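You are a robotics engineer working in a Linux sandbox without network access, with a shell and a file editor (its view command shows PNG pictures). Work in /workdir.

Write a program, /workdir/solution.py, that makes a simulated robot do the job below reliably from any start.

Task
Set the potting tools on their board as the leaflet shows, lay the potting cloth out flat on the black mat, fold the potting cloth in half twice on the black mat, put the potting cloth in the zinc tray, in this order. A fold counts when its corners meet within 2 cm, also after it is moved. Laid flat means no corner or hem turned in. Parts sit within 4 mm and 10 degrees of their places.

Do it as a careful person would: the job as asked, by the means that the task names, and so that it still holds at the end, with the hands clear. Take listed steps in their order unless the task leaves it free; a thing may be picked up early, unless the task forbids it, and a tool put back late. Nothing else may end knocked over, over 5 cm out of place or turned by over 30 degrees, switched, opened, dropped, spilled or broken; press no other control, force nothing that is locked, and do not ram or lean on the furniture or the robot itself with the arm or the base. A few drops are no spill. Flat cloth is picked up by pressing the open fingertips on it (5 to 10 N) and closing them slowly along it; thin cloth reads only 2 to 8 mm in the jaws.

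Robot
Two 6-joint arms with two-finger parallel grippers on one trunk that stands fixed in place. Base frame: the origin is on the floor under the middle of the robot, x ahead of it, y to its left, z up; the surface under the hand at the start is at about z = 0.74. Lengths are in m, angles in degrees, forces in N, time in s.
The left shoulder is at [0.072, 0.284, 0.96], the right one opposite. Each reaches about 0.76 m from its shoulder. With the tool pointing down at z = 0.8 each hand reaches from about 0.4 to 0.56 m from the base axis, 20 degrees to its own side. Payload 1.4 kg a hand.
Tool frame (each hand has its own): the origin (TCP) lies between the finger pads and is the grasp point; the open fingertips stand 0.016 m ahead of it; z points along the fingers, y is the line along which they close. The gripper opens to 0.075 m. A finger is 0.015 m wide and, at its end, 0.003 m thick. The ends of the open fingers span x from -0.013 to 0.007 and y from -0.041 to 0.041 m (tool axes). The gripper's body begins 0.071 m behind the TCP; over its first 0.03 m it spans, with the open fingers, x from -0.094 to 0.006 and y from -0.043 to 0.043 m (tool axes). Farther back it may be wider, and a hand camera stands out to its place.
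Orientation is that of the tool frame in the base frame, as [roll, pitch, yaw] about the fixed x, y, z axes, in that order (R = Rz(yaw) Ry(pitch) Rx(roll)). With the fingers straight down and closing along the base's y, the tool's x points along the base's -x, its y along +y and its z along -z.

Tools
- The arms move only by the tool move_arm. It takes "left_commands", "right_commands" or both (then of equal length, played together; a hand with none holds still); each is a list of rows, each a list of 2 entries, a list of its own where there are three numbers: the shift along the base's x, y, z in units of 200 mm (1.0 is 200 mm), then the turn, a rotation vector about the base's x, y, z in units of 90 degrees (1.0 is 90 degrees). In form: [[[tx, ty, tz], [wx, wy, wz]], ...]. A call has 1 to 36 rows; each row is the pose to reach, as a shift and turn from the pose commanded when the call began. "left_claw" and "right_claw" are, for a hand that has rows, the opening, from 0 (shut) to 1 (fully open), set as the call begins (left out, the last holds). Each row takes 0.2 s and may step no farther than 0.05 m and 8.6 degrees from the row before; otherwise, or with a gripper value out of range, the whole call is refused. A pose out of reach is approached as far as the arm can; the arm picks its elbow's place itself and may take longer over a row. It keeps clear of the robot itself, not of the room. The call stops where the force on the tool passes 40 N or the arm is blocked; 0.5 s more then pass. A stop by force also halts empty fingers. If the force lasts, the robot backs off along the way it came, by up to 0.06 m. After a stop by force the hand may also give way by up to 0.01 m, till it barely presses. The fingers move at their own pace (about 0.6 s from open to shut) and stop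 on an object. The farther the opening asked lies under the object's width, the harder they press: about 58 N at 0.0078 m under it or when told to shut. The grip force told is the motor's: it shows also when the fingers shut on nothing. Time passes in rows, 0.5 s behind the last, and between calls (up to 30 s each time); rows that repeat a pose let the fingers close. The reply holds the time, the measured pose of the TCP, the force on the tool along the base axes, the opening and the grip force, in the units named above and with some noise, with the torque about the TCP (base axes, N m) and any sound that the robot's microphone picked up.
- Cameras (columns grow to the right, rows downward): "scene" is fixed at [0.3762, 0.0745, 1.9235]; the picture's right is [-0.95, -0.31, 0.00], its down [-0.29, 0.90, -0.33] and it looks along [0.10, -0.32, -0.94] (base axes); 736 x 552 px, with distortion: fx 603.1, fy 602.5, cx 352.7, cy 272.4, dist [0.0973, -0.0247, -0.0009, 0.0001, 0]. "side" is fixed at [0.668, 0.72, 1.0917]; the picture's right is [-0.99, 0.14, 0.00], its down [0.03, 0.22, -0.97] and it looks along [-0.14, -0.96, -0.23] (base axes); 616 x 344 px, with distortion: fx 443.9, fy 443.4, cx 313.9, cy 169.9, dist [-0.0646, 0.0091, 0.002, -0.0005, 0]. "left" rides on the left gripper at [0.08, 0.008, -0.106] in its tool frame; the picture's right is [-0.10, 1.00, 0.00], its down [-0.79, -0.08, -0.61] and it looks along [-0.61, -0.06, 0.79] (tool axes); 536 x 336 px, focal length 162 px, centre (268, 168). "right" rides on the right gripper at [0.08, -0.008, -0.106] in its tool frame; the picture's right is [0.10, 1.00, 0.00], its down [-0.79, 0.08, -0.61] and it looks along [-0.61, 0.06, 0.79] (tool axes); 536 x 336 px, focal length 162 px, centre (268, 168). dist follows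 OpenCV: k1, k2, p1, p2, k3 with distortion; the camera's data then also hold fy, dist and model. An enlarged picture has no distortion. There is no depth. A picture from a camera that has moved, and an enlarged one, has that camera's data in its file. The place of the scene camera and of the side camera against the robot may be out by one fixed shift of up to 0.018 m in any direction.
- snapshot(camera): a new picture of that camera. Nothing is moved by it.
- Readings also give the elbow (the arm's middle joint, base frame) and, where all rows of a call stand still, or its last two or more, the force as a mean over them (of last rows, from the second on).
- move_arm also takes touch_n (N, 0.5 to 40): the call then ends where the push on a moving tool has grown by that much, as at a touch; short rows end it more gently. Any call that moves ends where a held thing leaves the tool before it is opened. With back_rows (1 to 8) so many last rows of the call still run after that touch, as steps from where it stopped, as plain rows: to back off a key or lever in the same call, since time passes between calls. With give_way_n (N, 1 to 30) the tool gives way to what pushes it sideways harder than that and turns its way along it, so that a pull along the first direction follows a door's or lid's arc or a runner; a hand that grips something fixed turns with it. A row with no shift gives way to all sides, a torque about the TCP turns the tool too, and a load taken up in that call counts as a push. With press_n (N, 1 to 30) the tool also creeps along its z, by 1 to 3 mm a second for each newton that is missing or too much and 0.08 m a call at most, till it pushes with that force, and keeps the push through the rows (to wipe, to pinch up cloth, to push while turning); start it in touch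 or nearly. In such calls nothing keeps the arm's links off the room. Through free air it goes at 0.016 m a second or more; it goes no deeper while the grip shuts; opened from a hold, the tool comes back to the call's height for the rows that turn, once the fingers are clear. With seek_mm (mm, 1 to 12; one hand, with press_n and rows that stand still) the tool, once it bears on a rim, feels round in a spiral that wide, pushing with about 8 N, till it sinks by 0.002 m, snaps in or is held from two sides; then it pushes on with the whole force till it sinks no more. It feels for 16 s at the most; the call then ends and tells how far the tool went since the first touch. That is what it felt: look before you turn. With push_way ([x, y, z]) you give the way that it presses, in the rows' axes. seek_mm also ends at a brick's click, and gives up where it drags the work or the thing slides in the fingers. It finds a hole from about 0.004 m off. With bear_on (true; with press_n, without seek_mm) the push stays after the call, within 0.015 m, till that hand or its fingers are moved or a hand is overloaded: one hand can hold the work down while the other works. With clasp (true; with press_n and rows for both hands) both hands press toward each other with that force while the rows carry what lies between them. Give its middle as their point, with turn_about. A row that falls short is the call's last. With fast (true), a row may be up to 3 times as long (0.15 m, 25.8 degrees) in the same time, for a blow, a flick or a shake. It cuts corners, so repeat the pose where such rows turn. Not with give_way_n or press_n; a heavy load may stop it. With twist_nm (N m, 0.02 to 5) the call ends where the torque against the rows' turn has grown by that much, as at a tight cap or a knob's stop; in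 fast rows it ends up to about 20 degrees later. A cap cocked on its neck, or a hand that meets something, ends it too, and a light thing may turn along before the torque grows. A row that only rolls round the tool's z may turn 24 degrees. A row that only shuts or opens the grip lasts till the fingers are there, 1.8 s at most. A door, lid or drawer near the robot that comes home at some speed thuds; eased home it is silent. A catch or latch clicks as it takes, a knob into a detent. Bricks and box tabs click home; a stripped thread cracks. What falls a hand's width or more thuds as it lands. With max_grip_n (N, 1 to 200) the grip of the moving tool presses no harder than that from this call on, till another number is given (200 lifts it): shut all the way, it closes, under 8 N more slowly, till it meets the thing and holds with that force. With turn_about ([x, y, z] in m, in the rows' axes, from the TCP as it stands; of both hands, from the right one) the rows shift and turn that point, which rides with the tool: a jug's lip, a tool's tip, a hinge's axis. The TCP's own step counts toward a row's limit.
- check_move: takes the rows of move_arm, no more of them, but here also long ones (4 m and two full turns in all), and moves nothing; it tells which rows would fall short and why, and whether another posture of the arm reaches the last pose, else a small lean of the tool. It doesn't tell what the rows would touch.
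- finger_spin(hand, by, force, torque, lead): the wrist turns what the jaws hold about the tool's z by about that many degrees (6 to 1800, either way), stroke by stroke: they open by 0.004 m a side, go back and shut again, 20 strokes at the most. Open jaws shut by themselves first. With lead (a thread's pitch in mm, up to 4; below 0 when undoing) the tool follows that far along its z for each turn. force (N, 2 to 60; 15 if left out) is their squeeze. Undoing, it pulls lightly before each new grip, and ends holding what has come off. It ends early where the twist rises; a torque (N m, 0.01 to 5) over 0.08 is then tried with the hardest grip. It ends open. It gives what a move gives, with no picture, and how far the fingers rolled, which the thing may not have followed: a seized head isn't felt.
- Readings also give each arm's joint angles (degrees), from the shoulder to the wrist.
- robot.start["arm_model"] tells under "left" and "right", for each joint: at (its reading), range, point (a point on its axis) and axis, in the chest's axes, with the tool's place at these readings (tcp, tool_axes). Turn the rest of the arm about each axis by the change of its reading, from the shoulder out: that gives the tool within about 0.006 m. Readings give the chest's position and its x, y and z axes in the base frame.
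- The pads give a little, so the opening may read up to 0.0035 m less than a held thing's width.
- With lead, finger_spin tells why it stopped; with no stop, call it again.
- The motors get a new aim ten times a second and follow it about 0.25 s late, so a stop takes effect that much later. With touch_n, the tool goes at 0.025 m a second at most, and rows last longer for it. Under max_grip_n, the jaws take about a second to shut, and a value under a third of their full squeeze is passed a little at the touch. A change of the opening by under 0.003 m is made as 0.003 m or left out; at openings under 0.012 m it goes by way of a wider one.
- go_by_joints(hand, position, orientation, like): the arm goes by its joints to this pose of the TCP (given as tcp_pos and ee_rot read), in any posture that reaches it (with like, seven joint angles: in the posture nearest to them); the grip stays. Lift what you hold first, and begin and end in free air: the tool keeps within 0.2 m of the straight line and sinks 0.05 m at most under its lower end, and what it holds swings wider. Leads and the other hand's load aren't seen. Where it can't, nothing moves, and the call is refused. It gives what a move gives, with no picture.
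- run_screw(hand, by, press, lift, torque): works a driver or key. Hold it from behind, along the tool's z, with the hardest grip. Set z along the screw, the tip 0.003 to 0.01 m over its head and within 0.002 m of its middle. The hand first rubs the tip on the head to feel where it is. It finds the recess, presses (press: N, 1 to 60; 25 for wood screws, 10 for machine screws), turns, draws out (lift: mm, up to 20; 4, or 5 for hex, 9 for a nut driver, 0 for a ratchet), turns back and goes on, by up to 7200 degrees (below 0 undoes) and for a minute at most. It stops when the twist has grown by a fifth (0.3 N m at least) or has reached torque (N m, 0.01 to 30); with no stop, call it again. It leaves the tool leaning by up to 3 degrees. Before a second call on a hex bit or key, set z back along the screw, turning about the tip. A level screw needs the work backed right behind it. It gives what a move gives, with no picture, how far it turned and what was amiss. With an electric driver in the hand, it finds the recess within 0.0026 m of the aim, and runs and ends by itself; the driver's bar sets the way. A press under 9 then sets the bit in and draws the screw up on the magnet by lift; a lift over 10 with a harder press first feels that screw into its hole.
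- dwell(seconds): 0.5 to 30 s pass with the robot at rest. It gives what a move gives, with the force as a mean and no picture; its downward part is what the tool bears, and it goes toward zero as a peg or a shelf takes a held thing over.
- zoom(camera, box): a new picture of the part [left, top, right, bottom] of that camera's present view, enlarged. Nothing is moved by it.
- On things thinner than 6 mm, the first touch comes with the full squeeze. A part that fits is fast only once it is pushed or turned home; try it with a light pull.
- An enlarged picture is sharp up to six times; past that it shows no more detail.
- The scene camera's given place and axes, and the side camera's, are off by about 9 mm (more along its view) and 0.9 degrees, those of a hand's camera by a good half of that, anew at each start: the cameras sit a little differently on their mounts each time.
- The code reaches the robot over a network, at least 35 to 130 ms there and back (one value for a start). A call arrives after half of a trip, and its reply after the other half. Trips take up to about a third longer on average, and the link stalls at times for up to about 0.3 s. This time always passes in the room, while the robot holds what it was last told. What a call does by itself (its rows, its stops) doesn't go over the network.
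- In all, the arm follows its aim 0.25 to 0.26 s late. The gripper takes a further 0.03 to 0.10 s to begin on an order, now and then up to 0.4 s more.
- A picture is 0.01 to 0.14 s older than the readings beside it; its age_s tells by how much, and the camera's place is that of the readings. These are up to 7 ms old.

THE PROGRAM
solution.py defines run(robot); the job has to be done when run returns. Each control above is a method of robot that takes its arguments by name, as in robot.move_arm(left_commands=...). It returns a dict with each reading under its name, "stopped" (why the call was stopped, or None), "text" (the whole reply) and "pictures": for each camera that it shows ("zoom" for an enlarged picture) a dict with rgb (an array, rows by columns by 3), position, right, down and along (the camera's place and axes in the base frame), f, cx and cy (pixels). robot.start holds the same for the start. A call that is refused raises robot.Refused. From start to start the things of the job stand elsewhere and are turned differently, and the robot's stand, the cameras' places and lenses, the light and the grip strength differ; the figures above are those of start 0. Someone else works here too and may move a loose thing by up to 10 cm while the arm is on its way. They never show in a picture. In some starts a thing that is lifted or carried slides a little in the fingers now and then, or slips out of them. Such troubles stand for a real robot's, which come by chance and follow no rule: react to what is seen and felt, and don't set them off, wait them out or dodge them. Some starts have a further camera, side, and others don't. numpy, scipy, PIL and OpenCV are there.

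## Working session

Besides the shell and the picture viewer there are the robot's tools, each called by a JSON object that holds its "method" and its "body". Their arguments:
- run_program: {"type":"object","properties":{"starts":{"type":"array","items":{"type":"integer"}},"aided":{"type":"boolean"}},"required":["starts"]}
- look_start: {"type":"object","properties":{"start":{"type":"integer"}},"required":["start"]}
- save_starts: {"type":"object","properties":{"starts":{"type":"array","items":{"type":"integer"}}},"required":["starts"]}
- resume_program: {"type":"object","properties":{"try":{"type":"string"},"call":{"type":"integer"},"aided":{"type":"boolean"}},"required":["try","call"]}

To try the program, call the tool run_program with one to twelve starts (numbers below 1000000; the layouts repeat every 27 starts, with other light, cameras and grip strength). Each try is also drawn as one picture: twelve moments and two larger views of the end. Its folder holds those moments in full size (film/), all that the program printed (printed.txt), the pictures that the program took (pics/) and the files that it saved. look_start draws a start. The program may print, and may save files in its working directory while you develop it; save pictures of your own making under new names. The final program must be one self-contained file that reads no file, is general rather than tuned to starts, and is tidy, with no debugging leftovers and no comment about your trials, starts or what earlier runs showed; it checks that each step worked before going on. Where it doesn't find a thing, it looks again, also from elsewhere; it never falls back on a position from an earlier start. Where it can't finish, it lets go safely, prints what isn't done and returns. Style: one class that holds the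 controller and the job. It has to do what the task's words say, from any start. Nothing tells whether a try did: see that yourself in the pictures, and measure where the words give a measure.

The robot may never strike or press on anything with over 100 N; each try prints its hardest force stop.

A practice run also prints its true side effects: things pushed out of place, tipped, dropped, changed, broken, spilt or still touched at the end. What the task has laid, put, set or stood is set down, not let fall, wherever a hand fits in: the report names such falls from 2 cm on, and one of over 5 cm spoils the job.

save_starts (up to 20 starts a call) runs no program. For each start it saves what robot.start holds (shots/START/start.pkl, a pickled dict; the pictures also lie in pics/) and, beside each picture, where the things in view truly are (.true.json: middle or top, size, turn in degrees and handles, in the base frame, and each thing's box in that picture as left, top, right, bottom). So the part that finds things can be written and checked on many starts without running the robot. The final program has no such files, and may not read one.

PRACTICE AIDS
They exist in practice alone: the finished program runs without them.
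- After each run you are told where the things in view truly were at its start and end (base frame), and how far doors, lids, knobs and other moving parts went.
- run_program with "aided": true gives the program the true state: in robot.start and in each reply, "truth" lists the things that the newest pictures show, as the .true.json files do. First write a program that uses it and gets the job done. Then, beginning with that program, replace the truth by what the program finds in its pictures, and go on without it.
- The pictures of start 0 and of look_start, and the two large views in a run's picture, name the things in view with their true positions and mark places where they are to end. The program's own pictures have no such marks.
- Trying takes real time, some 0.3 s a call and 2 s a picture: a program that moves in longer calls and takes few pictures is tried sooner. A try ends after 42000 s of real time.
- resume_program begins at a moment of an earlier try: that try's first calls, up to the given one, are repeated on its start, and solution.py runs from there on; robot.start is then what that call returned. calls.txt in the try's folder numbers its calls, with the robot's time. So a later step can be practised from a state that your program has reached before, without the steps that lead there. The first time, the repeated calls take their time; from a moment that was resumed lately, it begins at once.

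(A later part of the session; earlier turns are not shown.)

{"method": "run_program", "body": {"starts": [248,249,250,251,252,253,254,255,256,257,258,259], "aided": false}}

```text
start 248: the program ran to its end; ended at 6975 s after 4068 calls; force stops 0; side effects: none; picture: runs/102_start248/film.png
truly, at the start (base frame, m): tool board middle [0.352, 0.422, 0.751], turned -26.0 degrees; red mini spade middle [0.494, -0.272, 0.754], turned -134.0 degrees; yellow mini rake middle [0.611, -0.384, 0.755], turned -134.0 degrees; blue mini brush middle [0.457, -0.233, 0.755], turned -134.0 degrees; purple mini dibber middle [0.573, -0.346, 0.754], turned -134.0 degrees; white mini fork middle [0.533, -0.31, 0.754], turned -134.0 degrees; squeeze bottle middle [0.416, -0.378, 0.808], turned 136.0 degrees; air blower middle [0.363, -0.326, 0.801], turned 136.0 degrees; sealed powder tub middle [0.469, -0.429, 0.768], turned 136.0 degrees; twine spool middle [0.522, -0.48, 0.769], turned 136.0 degrees; potting cloth middle [0.349, 0.037, 0.763], its own corners [[0.289, 0.14, 0.751], [0.339, 0.056, 0.743], [0.389, -0.115, 0.743], [0.301, 0.125, 0.767]], 20% lying open; black mat top [0.386, 0.05, 0.742], turned -90.0 degrees; kit tray top [0.501, -0.342, 0.745], turned 136.0 degrees; zinc tray middle [0.501, -0.342, 0.749], turned 136.0 degrees
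truly, at the end (base frame, m): tool board middle [0.37, 0.458, 0.751], turned -26.0 degrees; red mini spade middle [0.298, 0.328, 0.765], turned -26.0 degrees; yellow mini rake middle [0.314, 0.363, 0.766], turned -26.0 degrees; blue mini brush middle [0.333, 0.398, 0.764], turned -26.0 degrees; purple mini dibber middle [0.35, 0.436, 0.764], turned -26.0 degrees; white mini fork middle [0.37, 0.468, 0.764], turned -26.0 degrees; squeeze bottle middle [0.392, 0.598, 0.811], turned -59.0 degrees; air blower middle [0.466, 0.562, 0.804], turned -30.0 degrees; sealed powder tub middle [0.362, 0.537, 0.772], turned -26.0 degrees; twine spool middle [0.437, 0.499, 0.774], turned -29.0 degrees; potting cloth middle [0.52, -0.348, 0.75], its own corners [[0.508, -0.223, 0.748], [0.513, -0.223, 0.747], [0.497, -0.229, 0.747], [0.506, -0.229, 0.75]], 27% lying open; black mat top [0.386, 0.05, 0.742], turned -90.0 degrees; kit tray top [0.501, -0.347, 0.745], turned 135.0 degrees
The job is done.

start 249: the program ran to its end; ended at 6599 s after 3677 calls; force stops 0; side effects: none; picture: runs/102_start249/film.png
truly, at the start (base frame, m): tool board middle [0.202, 0.525, 0.751], turned -40.0 degrees; red mini spade middle [0.477, 0.034, 0.755], turned -43.0 degrees; yellow mini rake middle [0.587, 0.152, 0.756], turned -43.0 degrees; blue mini brush middle [0.438, -0.004, 0.755], turned -43.0 degrees; purple mini dibber middle [0.55, 0.113, 0.755], turned -43.0 degrees; white mini fork middle [0.514, 0.072, 0.755], turned -43.0 degrees; squeeze bottle middle [0.583, -0.044, 0.808], turned -133.0 degrees; air blower middle [0.532, -0.098, 0.801], turned -133.0 degrees; sealed powder tub middle [0.634, 0.01, 0.768], turned -133.0 degrees; twine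 spool middle [0.685, 0.064, 0.77], turned -133.0 degrees; potting cloth middle [0.408, 0.31, 0.766], its own corners [[0.274, 0.296, 0.743], [0.392, 0.304, 0.743], [0.561, 0.289, 0.743], [0.351, 0.321, 0.77]], 19% lying open; black mat top [0.379, 0.308, 0.742], turned -45.0 degrees; kit tray top [0.547, 0.042, 0.745], turned -133.0 degrees; zinc tray middle [0.547, 0.042, 0.749], turned -133.0 degrees
truly, at the end (base frame, m): tool board middle [0.177, 0.554, 0.75], turned -45.0 degrees; red mini spade middle [0.067, 0.453, 0.763], turned -46.0 degrees; yellow mini rake middle [0.095, 0.482, 0.764], turned -46.0 degrees; blue mini brush middle [0.122, 0.511, 0.763], turned -46.0 degrees; purple mini dibber middle [0.15, 0.539, 0.763], turned -46.0 degrees; white mini fork middle [0.181, 0.567, 0.763], turned -45.0 degrees; squeeze bottle middle [0.243, 0.681, 0.811], turned 140.0 degrees; air blower middle [0.303, 0.622, 0.804], turned 137.0 degrees; sealed powder tub middle [0.193, 0.632, 0.772], turned 135.0 degrees; twine spool middle [0.253, 0.573, 0.773], turned 136.0 degrees; potting cloth middle [0.259, 0.319, 0.754], its own corners [[0.323, 0.534, 0.746], [0.402, 0.293, 0.759], [0.165, 0.243, 0.755], [0.194, 0.318, 0.746]], 38% lying open; black mat top [0.379, 0.308, 0.742], turned -45.0 degrees; kit tray top [0.544, 0.039, 0.745], turned -135.0 degrees
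Not done: laying out and folding the cloth and putting it in the tray

start 250: the program ran to its end; ended at 1821 s after 1186 calls; force stops 0; side effects: none; picture: runs/102_start250/film.png
truly, at the start (base frame, m): tool board middle [0.513, 0.44, 0.751], turned 73.0 degrees; red mini spade middle [0.514, -0.367, 0.753], turned 74.0 degrees; yellow mini rake middle [0.357, -0.325, 0.754], turned 74.0 degrees; blue mini brush middle [0.565, -0.384, 0.753], turned 74.0 degrees; purple mini dibber middle [0.409, -0.34, 0.753], turned 74.0 degrees; white mini fork middle [0.462, -0.352, 0.753], turned 74.0 degrees; squeeze bottle middle [0.532, -0.237, 0.807], turned -16.0 degrees; air blower middle [0.604, -0.257, 0.8], turned -16.0 degrees; sealed powder tub middle [0.461, -0.217, 0.767], turned -16.0 degrees; twine spool middle [0.39, -0.197, 0.769], turned -16.0 degrees; potting cloth middle [0.507, 0.081, 0.77], its own corners [[0.405, 0.145, 0.771], [0.497, 0.084, 0.743], [0.609, 0.014, 0.743], [0.423, 0.128, 0.775]], 18% lying open; black mat top [0.486, 0.15, 0.742], turned -90.0 degrees; kit tray top [0.474, -0.309, 0.744], turned -16.0 degrees; zinc tray middle [0.474, -0.309, 0.748], turned -16.0 degrees
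truly, at the end (base frame, m): tool board middle [0.534, 0.458, 0.751], turned 72.0 degrees; red mini spade middle [0.675, 0.405, 0.765], turned 72.0 degrees; yellow mini rake middle [0.635, 0.419, 0.766], turned 74.0 degrees; blue mini brush middle [0.596, 0.428, 0.765], turned 72.0 degrees; purple mini dibber middle [0.561, 0.441, 0.764], turned 71.0 degrees; white mini fork middle [0.522, 0.456, 0.764], turned 71.0 degrees; squeeze bottle middle [0.393, 0.463, 0.812], turned 83.0 degrees; air blower middle [0.418, 0.541, 0.805], turned 73.0 degrees; sealed powder tub middle [0.459, 0.441, 0.773], turned 72.0 degrees; twine spool middle [0.486, 0.519, 0.774], turned 72.0 degrees; potting cloth middle [0.464, -0.306, 0.747], its own corners [[0.409, -0.194, 0.745], [0.412, -0.196, 0.754], [0.415, -0.192, 0.751], [0.418, -0.188, 0.745]], 27% lying open; black mat top [0.486, 0.15, 0.742], turned -90.0 degrees; kit tray top [0.474, -0.309, 0.744], turned -16.0 degrees
The job is done.

start 251: the program ran to its end; ended at 3807 s after 2153 calls; force stops 1, the hardest at 40 N; side effects: none; picture: runs/102_start251/film.png
truly, at the start (base frame, m): tool board middle [0.191, 0.478, 0.751], turned -102.0 degrees; red mini spade middle [0.574, -0.119, 0.754], turned 36.0 degrees; yellow mini rake middle [0.479, 0.012, 0.756], turned 36.0 degrees; blue mini brush middle [0.604, -0.164, 0.754], turned 36.0 degrees; purple mini dibber middle [0.51, -0.032, 0.755], turned 36.0 degrees; white mini fork middle [0.543, -0.074, 0.754], turned 36.0 degrees; squeeze bottle middle [0.671, -0.029, 0.808], turned -54.0 degrees; air blower middle [0.714, -0.089, 0.8], turned -54.0 degrees; sealed powder tub middle [0.628, 0.031, 0.769], turned -54.0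 degrees; twine spool middle [0.584, 0.091, 0.771], turned -54.0 degrees; potting cloth middle [0.408, 0.239, 0.766], its own corners [[0.274, 0.225, 0.743], [0.392, 0.233, 0.743], [0.561, 0.218, 0.743], [0.351, 0.25, 0.77]], 19% lying open; black mat top [0.379, 0.238, 0.742], turned -45.0 degrees; kit tray top [0.58, -0.048, 0.745], turned -54.0 degrees; leaflet middle [0.364, 0.732, 0.873], turned -45.0 degrees
truly, at the end (base frame, m): tool board middle [0.17, 0.49, 0.751], turned -103.0 degrees; red mini spade middle [0.025, 0.53, 0.763], turned -103.0 degrees; yellow mini rake middle [0.064, 0.522, 0.765], turned -103.0 degrees; blue mini brush middle [0.101, 0.513, 0.764], turned -103.0 degrees; purple mini dibber middle [0.141, 0.503, 0.764], turned -103.0 degrees; white mini fork middle [0.179, 0.495, 0.764], turned -104.0 degrees; squeeze bottle middle [0.31, 0.501, 0.813], turned -99.0 degrees; air blower middle [0.291, 0.42, 0.806], turned -75.0 degrees; sealed powder tub middle [0.243, 0.518, 0.773], turned -104.0 degrees; twine spool middle [0.225, 0.435, 0.775], turned -106.0 degrees; potting cloth middle [0.579, -0.051, 0.749], its own corners [[0.47, 0.016, 0.749], [0.47, 0.007, 0.752], [0.467, 0.006, 0.747], [0.473, 0.016, 0.747]], 27% lying open; black mat top [0.379, 0.238, 0.742], turned -45.0 degrees; kit tray top [0.582, -0.053, 0.745], turned -55.0 degrees
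The job is done.

start 252: the program ran to its end; ended at 2243 s after 1283 calls; force stops 0; side effects: potting cloth on the floor; picture: runs/102_start252/film.png
truly, at the start (base frame, m): tool board middle [0.521, 0.43, 0.752], turned 169.0 degrees; red mini spade middle [0.52, -0.365, 0.753], turned 73.0 degrees; yellow mini rake middle [0.365, -0.318, 0.754], turned 73.0 degrees; blue mini brush middle [0.571, -0.383, 0.753], turned 73.0 degrees; purple mini dibber middle [0.416, -0.334, 0.753], turned 73.0 degrees; white mini fork middle [0.469, -0.349, 0.753], turned 73.0 degrees; squeeze bottle middle [0.543, -0.236, 0.807], turned -17.0 degrees; air blower middle [0.613, -0.258, 0.8], turned -17.0 degrees; sealed powder tub middle [0.472, -0.214, 0.767], turned -17.0 degrees; twine spool middle [0.401, -0.191, 0.769], turned -17.0 degrees; potting cloth middle [0.445, 0.136, 0.766], its own corners [[0.351, 0.218, 0.743], [0.434, 0.151, 0.743], [0.53, 0.026, 0.744], [0.39, 0.205, 0.759]], 19% lying open; kit tray top [0.482, -0.306, 0.744], turned -17.0 degrees; zinc tray middle [0.482, -0.306, 0.748], turned -17.0 degrees
truly, at the end (base frame, m): tool board middle [0.534, 0.453, 0.751], turned 174.0 degrees; red mini spade middle [0.554, 0.603, 0.763], turned 173.0 degrees; yellow mini rake middle [0.551, 0.561, 0.765], turned 176.0 degrees; blue mini brush middle [0.548, 0.521, 0.764], turned 174.0 degrees; purple mini dibber middle [0.543, 0.481, 0.764], turned 174.0 degrees; white mini fork middle [0.536, 0.441, 0.765], turned 174.0 degrees; squeeze bottle middle [0.563, 0.314, 0.813], turned 174.0 degrees; air blower middle [0.476, 0.324, 0.806], turned 172.0 degrees; sealed powder tub middle [0.567, 0.384, 0.773], turned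 175.0 degrees; twine spool middle [0.486, 0.392, 0.775], turned 176.0 degrees; potting cloth middle [0.197, 0.56, 0.014], its own corners [[0.204, 0.67, 0.003], [0.086, 0.661, 0.016], [0.113, 0.638, 0.001], [0.336, 0.636, 0.014]], 30% lying open; black mat top [0.486, 0.15, 0.742], turned -90.0 degrees; kit tray top [0.482, -0.306, 0.744], turned -17.0 degrees
Not done: laying out and folding the cloth and putting it in the tray

start 253: the program ran to its end; ended at 1616 s after 993 calls; force stops 0; side effects: none; picture: runs/102_start253/film.png
truly, at the start (base frame, m): tool board middle [0.452, 0.5, 0.751], turned 11.0 degrees; red mini spade middle [0.416, -0.09, 0.754], turned -85.0 degrees; yellow mini rake middle [0.577, -0.075, 0.756], turned -85.0 degrees; blue mini brush middle [0.362, -0.092, 0.754], turned -85.0 degrees; purple mini dibber middle [0.523, -0.079, 0.755], turned -85.0 degrees; white mini fork middle [0.469, -0.086, 0.755], turned -85.0 degrees; squeeze bottle middle [0.443, -0.219, 0.807], turned -175.0 degrees; air blower middle [0.37, -0.225, 0.8], turned -175.0 degrees; sealed powder tub middle [0.517, -0.212, 0.768], turned -175.0 degrees; twine spool middle [0.591, -0.206, 0.77], turned -175.0 degrees; potting cloth middle [0.389, 0.174, 0.764], its own corners [[0.319, 0.276, 0.745], [0.376, 0.201, 0.743], [0.467, 0.073, 0.743], [0.32, 0.233, 0.773]], 20% lying open; kit tray top [0.473, -0.13, 0.745], turned -175.0 degrees; zinc tray middle [0.473, -0.13, 0.749], turned -175.0 degrees
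truly, at the end (base frame, m): tool board middle [0.465, 0.523, 0.751], turned 8.0 degrees; red mini spade middle [0.478, 0.375, 0.765], turned 8.0 degrees; yellow mini rake middle [0.472, 0.415, 0.766], turned 8.0 degrees; blue mini brush middle [0.466, 0.454, 0.765], turned 8.0 degrees; purple mini dibber middle [0.461, 0.494, 0.765], turned 8.0 degrees; white mini fork middle [0.458, 0.534, 0.764], turned 8.0 degrees; squeeze bottle middle [0.405, 0.653, 0.811], turned 12.0 degrees; air blower middle [0.49, 0.665, 0.804], turned 8.0 degrees; sealed powder tub middle [0.416, 0.584, 0.772], turned 6.0 degrees; twine spool middle [0.497, 0.595, 0.774], turned 5.0 degrees; potting cloth middle [0.483, -0.135, 0.749], its own corners [[0.403, -0.044, 0.747], [0.402, -0.041, 0.748], [0.396, -0.039, 0.749], [0.396, -0.047, 0.755]], 27% lying open; black mat top [0.436, 0.2, 0.742], turned -90.0 degrees; kit tray top [0.485, -0.131, 0.745], turned -174.0 degrees
The job is done.

start 254: the program ran to its end; ended at 1788 s after 1197 calls; force stops 2, the hardest at 40 N; side effects: none; picture: runs/102_start254/film.png
truly, at the start (base frame, m): tool board middle [0.431, 0.502, 0.751], turned -140.0 degrees; red mini spade middle [0.599, -0.289, 0.754], turned 140.0 degrees; yellow mini rake middle [0.496, -0.414, 0.755], turned 140.0 degrees; blue mini brush middle [0.636, -0.249, 0.754], turned 140.0 degrees; purple mini dibber middle [0.531, -0.373, 0.754], turned 140.0 degrees; white mini fork middle [0.564, -0.33, 0.754], turned 140.0 degrees; squeeze bottle middle [0.489, -0.219, 0.808], turned 50.0 degrees; air blower middle [0.536, -0.162, 0.802], turned 50.0 degrees; sealed powder tub middle [0.441, -0.275, 0.769], turned 50.0 degrees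; twine spool middle [0.393, -0.332, 0.77], turned 50.0 degrees; potting cloth middle [0.427, 0.146, 0.763], its own corners [[0.363, 0.236, 0.753], [0.424, 0.151, 0.743], [0.502, 0.017, 0.743], [0.423, 0.231, 0.748]], 18% lying open; black mat top [0.436, 0.1, 0.742], turned -90.0 degrees; kit tray top [0.53, -0.301, 0.745], turned 50.0 degrees; zinc tray middle [0.53, -0.301, 0.749], turned 50.0 degrees
truly, at the end (base frame, m): tool board middle [0.431, 0.503, 0.751], turned -140.0 degrees; red mini spade middle [0.338, 0.623, 0.764], turned -140.0 degrees; yellow mini rake middle [0.364, 0.593, 0.765], turned -140.0 degrees; blue mini brush middle [0.39, 0.562, 0.764], turned -141.0 degrees; purple mini dibber middle [0.416, 0.532, 0.764], turned -140.0 degrees; white mini fork middle [0.439, 0.499, 0.764], turned -140.0 degrees; squeeze bottle middle [0.548, 0.425, 0.812], turned -139.0 degrees; air blower middle [0.484, 0.373, 0.806], turned -138.0 degrees; sealed powder tub middle [0.503, 0.479, 0.773], turned -140.0 degrees; twine spool middle [0.44, 0.425, 0.774], turned -139.0 degrees; potting cloth middle [0.516, -0.312, 0.748], its own corners [[0.494, -0.186, 0.748], [0.491, -0.192, 0.747], [0.488, -0.194, 0.752], [0.5, -0.185, 0.749]], 27% lying open; black mat top [0.436, 0.1, 0.742], turned -90.0 degrees; kit tray top [0.523, -0.308, 0.745], turned 52.0 degrees
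The job is done.

start 255: the program ran to its end; ended at 1622 s after 1015 calls; force stops 0; side effects: none; picture: runs/102_start255/film.png
truly, at the start (base frame, m): tool board middle [0.394, 0.416, 0.751], turned 128.0 degrees; red mini spade middle [0.436, -0.219, 0.754], turned -123.0 degrees; yellow mini rake middle [0.574, -0.305, 0.755], turned -123.0 degrees; blue mini brush middle [0.392, -0.188, 0.755], turned -123.0 degrees; purple mini dibber middle [0.528, -0.276, 0.754], turned -123.0 degrees; white mini fork middle [0.482, -0.249, 0.754], turned -123.0 degrees; squeeze bottle middle [0.381, -0.339, 0.808], turned 147.0 degrees; air blower middle [0.318, -0.299, 0.801], turned 147.0 degrees; sealed powder tub middle [0.443, -0.378, 0.768], turned 147.0 degrees; twine spool middle [0.505, -0.418, 0.769], turned 147.0 degrees; potting cloth middle [0.521, 0.046, 0.768], its own corners [[0.431, 0.112, 0.759], [0.511, 0.044, 0.743], [0.631, -0.031, 0.746], [0.46, 0.081, 0.789]], 18% lying open; black mat top [0.436, 0.1, 0.742], turned -90.0 degrees; kit tray top [0.457, -0.287, 0.745], turned 147.0 degrees; zinc tray middle [0.457, -0.287, 0.749], turned 147.0 degrees
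truly, at the end (base frame, m): tool board middle [0.401, 0.445, 0.751], turned 125.0 degrees; red mini spade middle [0.525, 0.527, 0.764], turned 126.0 degrees; yellow mini rake middle [0.493, 0.503, 0.765], turned 126.0 degrees; blue mini brush middle [0.461, 0.479, 0.764], turned 124.0 degrees; purple mini dibber middle [0.429, 0.457, 0.764], turned 124.0 degrees; white mini fork middle [0.396, 0.437, 0.764], turned 125.0 degrees; squeeze bottle middle [0.312, 0.333, 0.813], turned 124.0 degrees; air blower middle [0.266, 0.403, 0.805], turned 124.0 degrees; sealed powder tub middle [0.369, 0.373, 0.773], turned 123.0 degrees; twine spool middle [0.322, 0.441, 0.774], turned 125.0 degrees; potting cloth middle [0.452, -0.283, 0.748], its own corners [[0.427, -0.162, 0.747], [0.428, -0.164, 0.752], [0.432, -0.158, 0.751], [0.433, -0.157, 0.747]], 27% lying open; black mat top [0.436, 0.1, 0.742], turned -90.0 degrees; kit tray top [0.456, -0.29, 0.745], turned 147.0 degrees
The job is done.

start 256: the program ran to its end; ended at 1697 s after 1044 calls; force stops 1, the hardest at 40 N; side effects: none; picture: runs/102_start256/film.png
truly, at the start (base frame, m): tool board middle [0.419, 0.427, 0.75], turned -46.0 degrees; red mini spade middle [0.375, -0.384, 0.754], turned -20.0 degrees; yellow mini rake middle [0.428, -0.231, 0.756], turned -20.0 degrees; blue mini brush middle [0.355, -0.434, 0.754], turned -19.0 degrees; purple mini dibber middle [0.409, -0.282, 0.755], turned -20.0 degrees; white mini fork middle [0.393, -0.334, 0.754], turned -20.0 degrees; squeeze bottle middle [0.503, -0.412, 0.808], turned -110.0 degrees; air blower middle [0.479, -0.482, 0.8], turned -110.0 degrees; sealed powder tub middle [0.528, -0.342, 0.769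], turned -110.0 degrees; twine spool middle [0.553, -0.273, 0.771], turned -110.0 degrees; potting cloth middle [0.432, 0.008, 0.764], its own corners [[0.34, 0.112, 0.747], [0.425, 0.008, 0.743], [0.529, -0.088, 0.743], [0.39, 0.084, 0.769]], 22% lying open; black mat top [0.436, 0.0, 0.742], turned -90.0 degrees; kit tray top [0.436, -0.349, 0.745], turned -110.0 degrees; zinc tray middle [0.436, -0.349, 0.749], turned -110.0 degrees
truly, at the end (base frame, m): tool board middle [0.418, 0.427, 0.75], turned -46.0 degrees; red mini spade middle [0.305, 0.325, 0.763], turned -46.0 degrees; yellow mini rake middle [0.335, 0.355, 0.764], turned -46.0 degrees; blue mini brush middle [0.362, 0.383, 0.763], turned -46.0 degrees; purple mini dibber middle [0.394, 0.412, 0.763], turned -45.0 degrees; white mini fork middle [0.423, 0.439, 0.763], turned -46.0 degrees; squeeze bottle middle [0.486, 0.552, 0.811], turned -47.0 degrees; air blower middle [0.544, 0.494, 0.804], turned -46.0 degrees; sealed powder tub middle [0.436, 0.505, 0.772], turned -46.0 degrees; twine spool middle [0.494, 0.444, 0.773], turned -47.0 degrees; potting cloth middle [0.436, -0.354, 0.749], its own corners [[0.39, -0.237, 0.748], [0.393, -0.236, 0.747], [0.384, -0.242, 0.747], [0.386, -0.239, 0.75]], 27% lying open; black mat top [0.436, 0.0, 0.742], turned -90.0 degrees; kit tray top [0.441, -0.353, 0.745], turned -108.0 degrees
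The job is done.

start 257: the program ran to its end; ended at 1787 s after 1112 calls; force stops 0; side effects: none; picture: runs/102_start257/film.png
truly, at the start (base frame, m): tool board middle [0.468, 0.238, 0.751], turned -7.0 degrees; red mini spade middle [0.476, -0.426, 0.753], turned -112.0 degrees; yellow mini rake middle [0.627, -0.484, 0.754], turned -112.0 degrees; blue mini brush middle [0.426, -0.404, 0.753], turned -112.0 degrees; purple mini dibber middle [0.577, -0.464, 0.753], turned -112.0 degrees; white mini fork middle [0.526, -0.446, 0.753], turned -112.0 degrees; squeeze bottle middle [0.443, -0.553, 0.807], turned 158.0 degrees; air blower middle [0.375, -0.526, 0.8], turned 158.0 degrees; sealed powder tub middle [0.512, -0.581, 0.767], turned 158.0 degrees; twine spool middle [0.581, -0.608, 0.769], turned 158.0 degrees; potting cloth middle [0.546, -0.122, 0.766], its own corners [[0.459, -0.045, 0.765], [0.528, -0.105, 0.743], [0.641, -0.213, 0.743], [0.498, -0.048, 0.78]], 19% lying open; black mat top [0.486, -0.05, 0.742], turned -90.0 degrees; kit tray top [0.509, -0.488, 0.744], turned 158.0 degrees; zinc tray middle [0.509, -0.488, 0.748], turned 158.0 degrees
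truly, at the end (base frame, m): tool board middle [0.469, 0.264, 0.751], turned -9.0 degrees; red mini spade middle [0.441, 0.119, 0.765], turned -9.0 degrees; yellow mini rake middle [0.446, 0.158, 0.766], turned -9.0 degrees; blue mini brush middle [0.45, 0.198, 0.765], turned -9.0 degrees; purple mini dibber middle [0.459, 0.237, 0.765], turned -9.0 degrees; white mini fork middle [0.467, 0.277, 0.764], turned -9.0 degrees; squeeze bottle middle [0.449, 0.405, 0.811], turned -14.0 degrees; air blower middle [0.53, 0.391, 0.804], turned -10.0 degrees; sealed powder tub middle [0.439, 0.336, 0.772], turned -9.0 degrees; twine spool middle [0.519, 0.324, 0.774], turned -9.0 degrees; potting cloth middle [0.508, -0.486, 0.747], its own corners [[0.472, -0.364, 0.747], [0.47, -0.368, 0.745], [0.474, -0.371, 0.751], [0.48, -0.365, 0.75]], 27% lying open; black mat top [0.486, -0.05, 0.742], turned -90.0 degrees; kit tray top [0.509, -0.488, 0.744], turned 158.0 degrees
The job is done.

start 258: the program ran to its end; ended at 1495 s after 924 calls; force stops 0; side effects: none; picture: runs/102_start258/film.png
truly, at the start (base frame, m): tool board middle [0.48, 0.474, 0.751], turned -18.0 degrees; red mini spade middle [0.518, -0.341, 0.754], turned 47.0 degrees; yellow mini rake middle [0.399, -0.231, 0.756], turned 47.0 degrees; blue mini brush middle [0.556, -0.38, 0.754], turned 47.0 degrees; purple mini dibber middle [0.438, -0.268, 0.754], turned 47.0 degrees; white mini fork middle [0.479, -0.304, 0.754], turned 47.0 degrees; squeeze bottle middle [0.595, -0.235, 0.808], turned -43.0 degrees; air blower middle [0.649, -0.285, 0.801], turned -43.0 degrees; sealed powder tub middle [0.541, -0.184, 0.769], turned -43.0 degrees; twine spool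 middle [0.487, -0.133, 0.771], turned -43.0 degrees; potting cloth middle [0.537, 0.123, 0.771], its own corners [[0.449, 0.182, 0.758], [0.531, 0.113, 0.743], [0.652, 0.045, 0.743], [0.47, 0.192, 0.779]], 17% lying open; black mat top [0.486, 0.15, 0.742], turned -90.0 degrees; kit tray top [0.51, -0.271, 0.745], turned -43.0 degrees; zinc tray middle [0.51, -0.271, 0.749], turned -43.0 degrees
truly, at the end (base frame, m): tool board middle [0.496, 0.507, 0.751], turned -16.0 degrees; red mini spade middle [0.451, 0.366, 0.765], turned -16.0 degrees; yellow mini rake middle [0.46, 0.404, 0.766], turned -16.0 degrees; blue mini brush middle [0.47, 0.444, 0.765], turned -16.0 degrees; purple mini dibber middle [0.483, 0.481, 0.764], turned -16.0 degrees; white mini fork middle [0.494, 0.52, 0.764], turned -16.0 degrees; squeeze bottle middle [0.494, 0.651, 0.811], turned -23.0 degrees; air blower middle [0.573, 0.628, 0.804], turned -16.0 degrees; sealed powder tub middle [0.474, 0.584, 0.772], turned -17.0 degrees; twine spool middle [0.554, 0.561, 0.774], turned -17.0 degrees; potting cloth middle [0.519, -0.281, 0.748], its own corners [[0.524, -0.16, 0.753], [0.522, -0.159, 0.749], [0.524, -0.152, 0.751], [0.533, -0.154, 0.753]], 27% lying open; black mat top [0.486, 0.15, 0.742], turned -90.0 degrees; kit tray top [0.516, -0.28, 0.745], turned -42.0 degrees
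The job is done.

start 259: the program ran to its end; ended at 2839 s after 1695 calls; force stops 1, the hardest at 41 N; side effects: none; picture: runs/102_start259/film.png
truly, at the start (base frame, m): tool board middle [0.379, 0.268, 0.751], turned 43.0 degrees; red mini spade middle [0.453, -0.461, 0.753], turned 154.0 degrees; yellow mini rake middle [0.383, -0.607, 0.754], turned 154.0 degrees; blue mini brush middle [0.479, -0.413, 0.753], turned 154.0 degrees; purple mini dibber middle [0.407, -0.558, 0.753], turned 154.0 degrees; white mini fork middle [0.429, -0.509, 0.753], turned 154.0 degrees; squeeze bottle middle [0.329, -0.418, 0.807], turned 64.0 degrees; air blower middle [0.362, -0.352, 0.8], turned 64.0 degrees; sealed powder tub middle [0.296, -0.485, 0.767], turned 64.0 degrees; twine spool middle [0.264, -0.551, 0.769], turned 64.0 degrees; potting cloth middle [0.444, -0.108, 0.768], its own corners [[0.386, 0.001, 0.75], [0.437, -0.094, 0.743], [0.509, -0.23, 0.746], [0.403, -0.024, 0.778]], 19% lying open; black mat top [0.386, -0.05, 0.742], turned -90.0 degrees; kit tray top [0.389, -0.489, 0.744], turned 64.0 degrees; zinc tray middle [0.389, -0.489, 0.748], turned 64.0 degrees
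truly, at the end (base frame, m): tool board middle [0.382, 0.289, 0.751], turned 43.0 degrees; red mini spade middle [0.48, 0.177, 0.765], turned 44.0 degrees; yellow mini rake middle [0.453, 0.205, 0.766], turned 44.0 degrees; blue mini brush middle [0.425, 0.233, 0.765], turned 44.0 degrees; purple mini dibber middle [0.397, 0.264, 0.764], turned 43.0 degrees; white mini fork middle [0.372, 0.294, 0.764], turned 43.0 degrees; squeeze bottle middle [0.259, 0.361, 0.812], turned 46.0 degrees; air blower middle [0.32, 0.419, 0.804], turned 42.0 degrees; sealed powder tub middle [0.307, 0.31, 0.773], turned 42.0 degrees; twine spool middle [0.369, 0.367, 0.774], turned 42.0 degrees; potting cloth middle [0.386, -0.486, 0.747], its own corners [[0.354, -0.369, 0.754], [0.355, -0.367, 0.745], [0.354, -0.364, 0.747], [0.361, -0.365, 0.748]], 27% lying open; black mat top [0.386, -0.05, 0.742], turned -90.0 degrees; kit tray top [0.389, -0.489, 0.744], turned 64.0 degrees
The job is done.
```

```bash
cd /workdir && cmp solution.py runs/102_start259/solution.py && echo same-as-run && cat > tmp/c102.py <<'E'
import numpy as np
C={248:[[0.508,-0.223,0.748],[0.513,-0.223,0.747],[0.497,-0.229,0.747],[0.506,-0.229,0.75]],
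250:[[0.409,-0.194,0.745],[0.412,-0.196,0.754],[0.415,-0.192,0.751],[0.418,-0.188,0.745]],
251:[[0.47,0.016,0.749],[0.47,0.007,0.752],[0.467,0.006,0.747],[0.473,0.016,0.747]],
253:[[0.403,-0.044,0.747],[0.402,-0.041,0.748],[0.396,-0.039,0.749],[0.396,-0.047,0.755]],
254:[[0.494,-0.186,0.748],[0.491,-0.192,0.747],[0.488,-0.194,0.752],[0.5,-0.185,0.749]],
255:[[0.427,-0.162,0.747],[0.428,-0.164,0.752],[0.432,-0.158,0.751],[0.433,-0.157,0.747]],
256:[[0.39,-0.237,0.748],[0.393,-0.236,0.747],[0.384,-0.242,0.747],[0.386,-0.239,0.75]],
257:[[0.472,-0.364,0.747],[0.47,-0.368,0.745],[0.474,-0.371,0.751],[0.48,-0.365,0.75]],
258:[[0.524,-0.16,0.753],[0.522,-0.159,0.749],[0.524,-0.152,0.751],[0.533,-0.154,0.753]],
259:[[0.354,-0.369,0.754],[0.355,-0.367,0.745],[0.354,-0.364,0.747],[0.361,-0.365,0.748]]}
B={248:(370,458,-26,[298,328,314,363,333,398,350,436,370,468,392,598,466,562,362,537,437,499]),
250:(534,458,72,[675,405,635,419,596,428,561,441,522,456,393,463,418,541,459,441,486,519]),
251:(170,490,-103,[25,530,64,522,101,513,141,503,179,495,310,501,291,420,243,518,225,435]),
253:(465,523,8,[478,375,472,415,466,454,461,494,458,534,405,653,490,665,416,584,497,595]),
254:(431,503,-140,[338,623,364,593,390,562,416,532,439,499,548,425,484,373,503,479,440,425]),
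255:(401,445,125,[525,527,493,503,461,479,429,457,396,437,312,333,266,403,369,373,322,441]),
256:(418,427,-46,[305,325,335,355,362,383,394,412,423,439,486,552,544,494,436,505,494,444]),
257:(469,264,-9,[441,119,446,158,450,198,459,237,467,277,449,405,530,391,439,336,519,324]),
258:(496,507,-16,[451,366,460,404,470,444,483,481,494,520,494,651,573,628,474,584,554,561]),
259:(382,289,43,[480,177,453,205,425,233,397,264,372,294,259,361,320,419,307,310,369,367])}
L={}
for k,(x,y,a,p) in B.items():
    a=np.radians(a);L[k]=(np.reshape(p,(9,2))-[x,y])@np.array([[np.cos(a),-np.sin(a)],[np.sin(a),np.cos(a)]])
M=np.median(list(L.values()),0)
for k,c in C.items():
    c=np.array(c)*1e3;print(k,'corners %.1f'%np.linalg.norm(c[:,None]-c,axis=2).max(),'items off median seat',np.linalg.norm(L[k]-M,axis=1).round(1))
print(M.round(1));print(L[254].round(1))
E
python tmp/c102.py; python - <<'E'
import glob
from PIL import Image,ImageDraw
w,h=320,240;im=Image.new('RGB',(w*6,h*3))
def z(d): return sorted((int(f.split('/')[-1].split('_')[0]),f) for f in glob.glob('/workdir/runs/'+d+'/pics/*zoom.png'))
for i,(k,f) in enumerate(z('102_start252')[-12:]+z('102_start249')[-151::30]):
    p=Image.open(f).convert('RGB');p.thumbnail((w,h));ImageDraw.Draw(p).text((3,3),f.split('/')[3][-3:]+' %d'%k,fill=(255,255,0));im.paste(p,(w*(i%6),h*(i//6)))
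im.save('/workdir/tmp/m.png')
E
```

```text
same-as-run
248 corners 17.1 items off median seat [2.2 2.6 0.8 2.1 1.7 0.5 1.3 1.3 0.4]
250 corners 13.5 items off median seat [2.2 1.3 2.6 2.9 0.9 2.7 1.1 1.6 2.3]
251 corners 11.7 items off median seat [1.8 1.6 3.  2.6 3.7 2.1 2.3 3.6 0.8]
253 corners 11.0 items off median seat [2.2 2.4 1.8 1.9 1.4 1.2 2.9 0.8 0.5]
254 corners 15.3 items off median seat [3.1 2.7 2.2 3.4 2.7 2.2 2.3 2.4 1.6]
255 corners 9.9 items off median seat [1.6 1.2 0.9 1.3 2.2 1.4 1.5 0.7 0.7]
256 corners 10.8 items off median seat [3.5 0.5 1.5 0.9 1.4 1.2 3.  2.9 1.3]
257 corners 11.6 items off median seat [1.2 1.  1.8 0.6 2.  0.4 1.8 0.4 2. ]
258 corners 12.7 items off median seat [1.3 0.4 1.8 0.9 1.5 1.9 2.2 2.  1.8]
259 corners 10.0 items off median seat [0.8 1.  1.  0.1 0.9 0.9 2.1 0.4 1.9]
[[  -5.5 -148.7]
 [  -6.2 -109.3]
 [  -7.1  -69.4]
 [  -6.2  -28.6]
 [  -4.8   10.6]
 [ -41.5  135.9]
 [  42.   135.8]
 [ -40.8   66.8]
 [  41.9   66.4]]
[[  -5.9 -151.7]
 [  -6.5 -112. ]
 [  -6.5  -71.6]
 [  -7.2  -31.9]
 [  -3.6    8.2]
 [ -39.5  135. ]
 [  43.   133.7]
 [ -39.7   64.7]
 [  43.2   65.5]]
```

View /workdir/tmp/m.png

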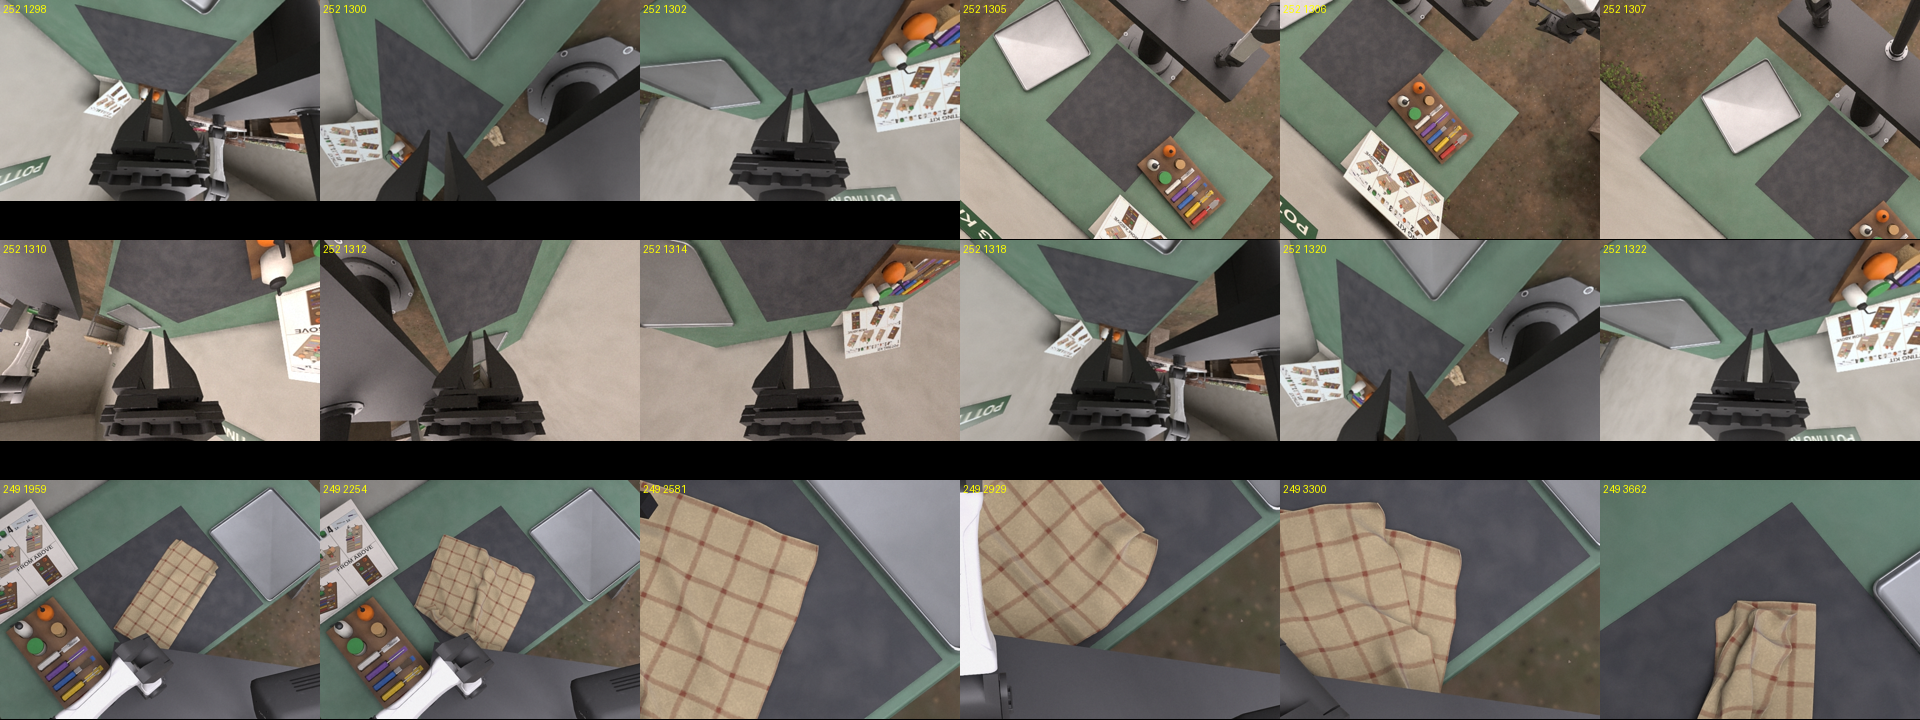

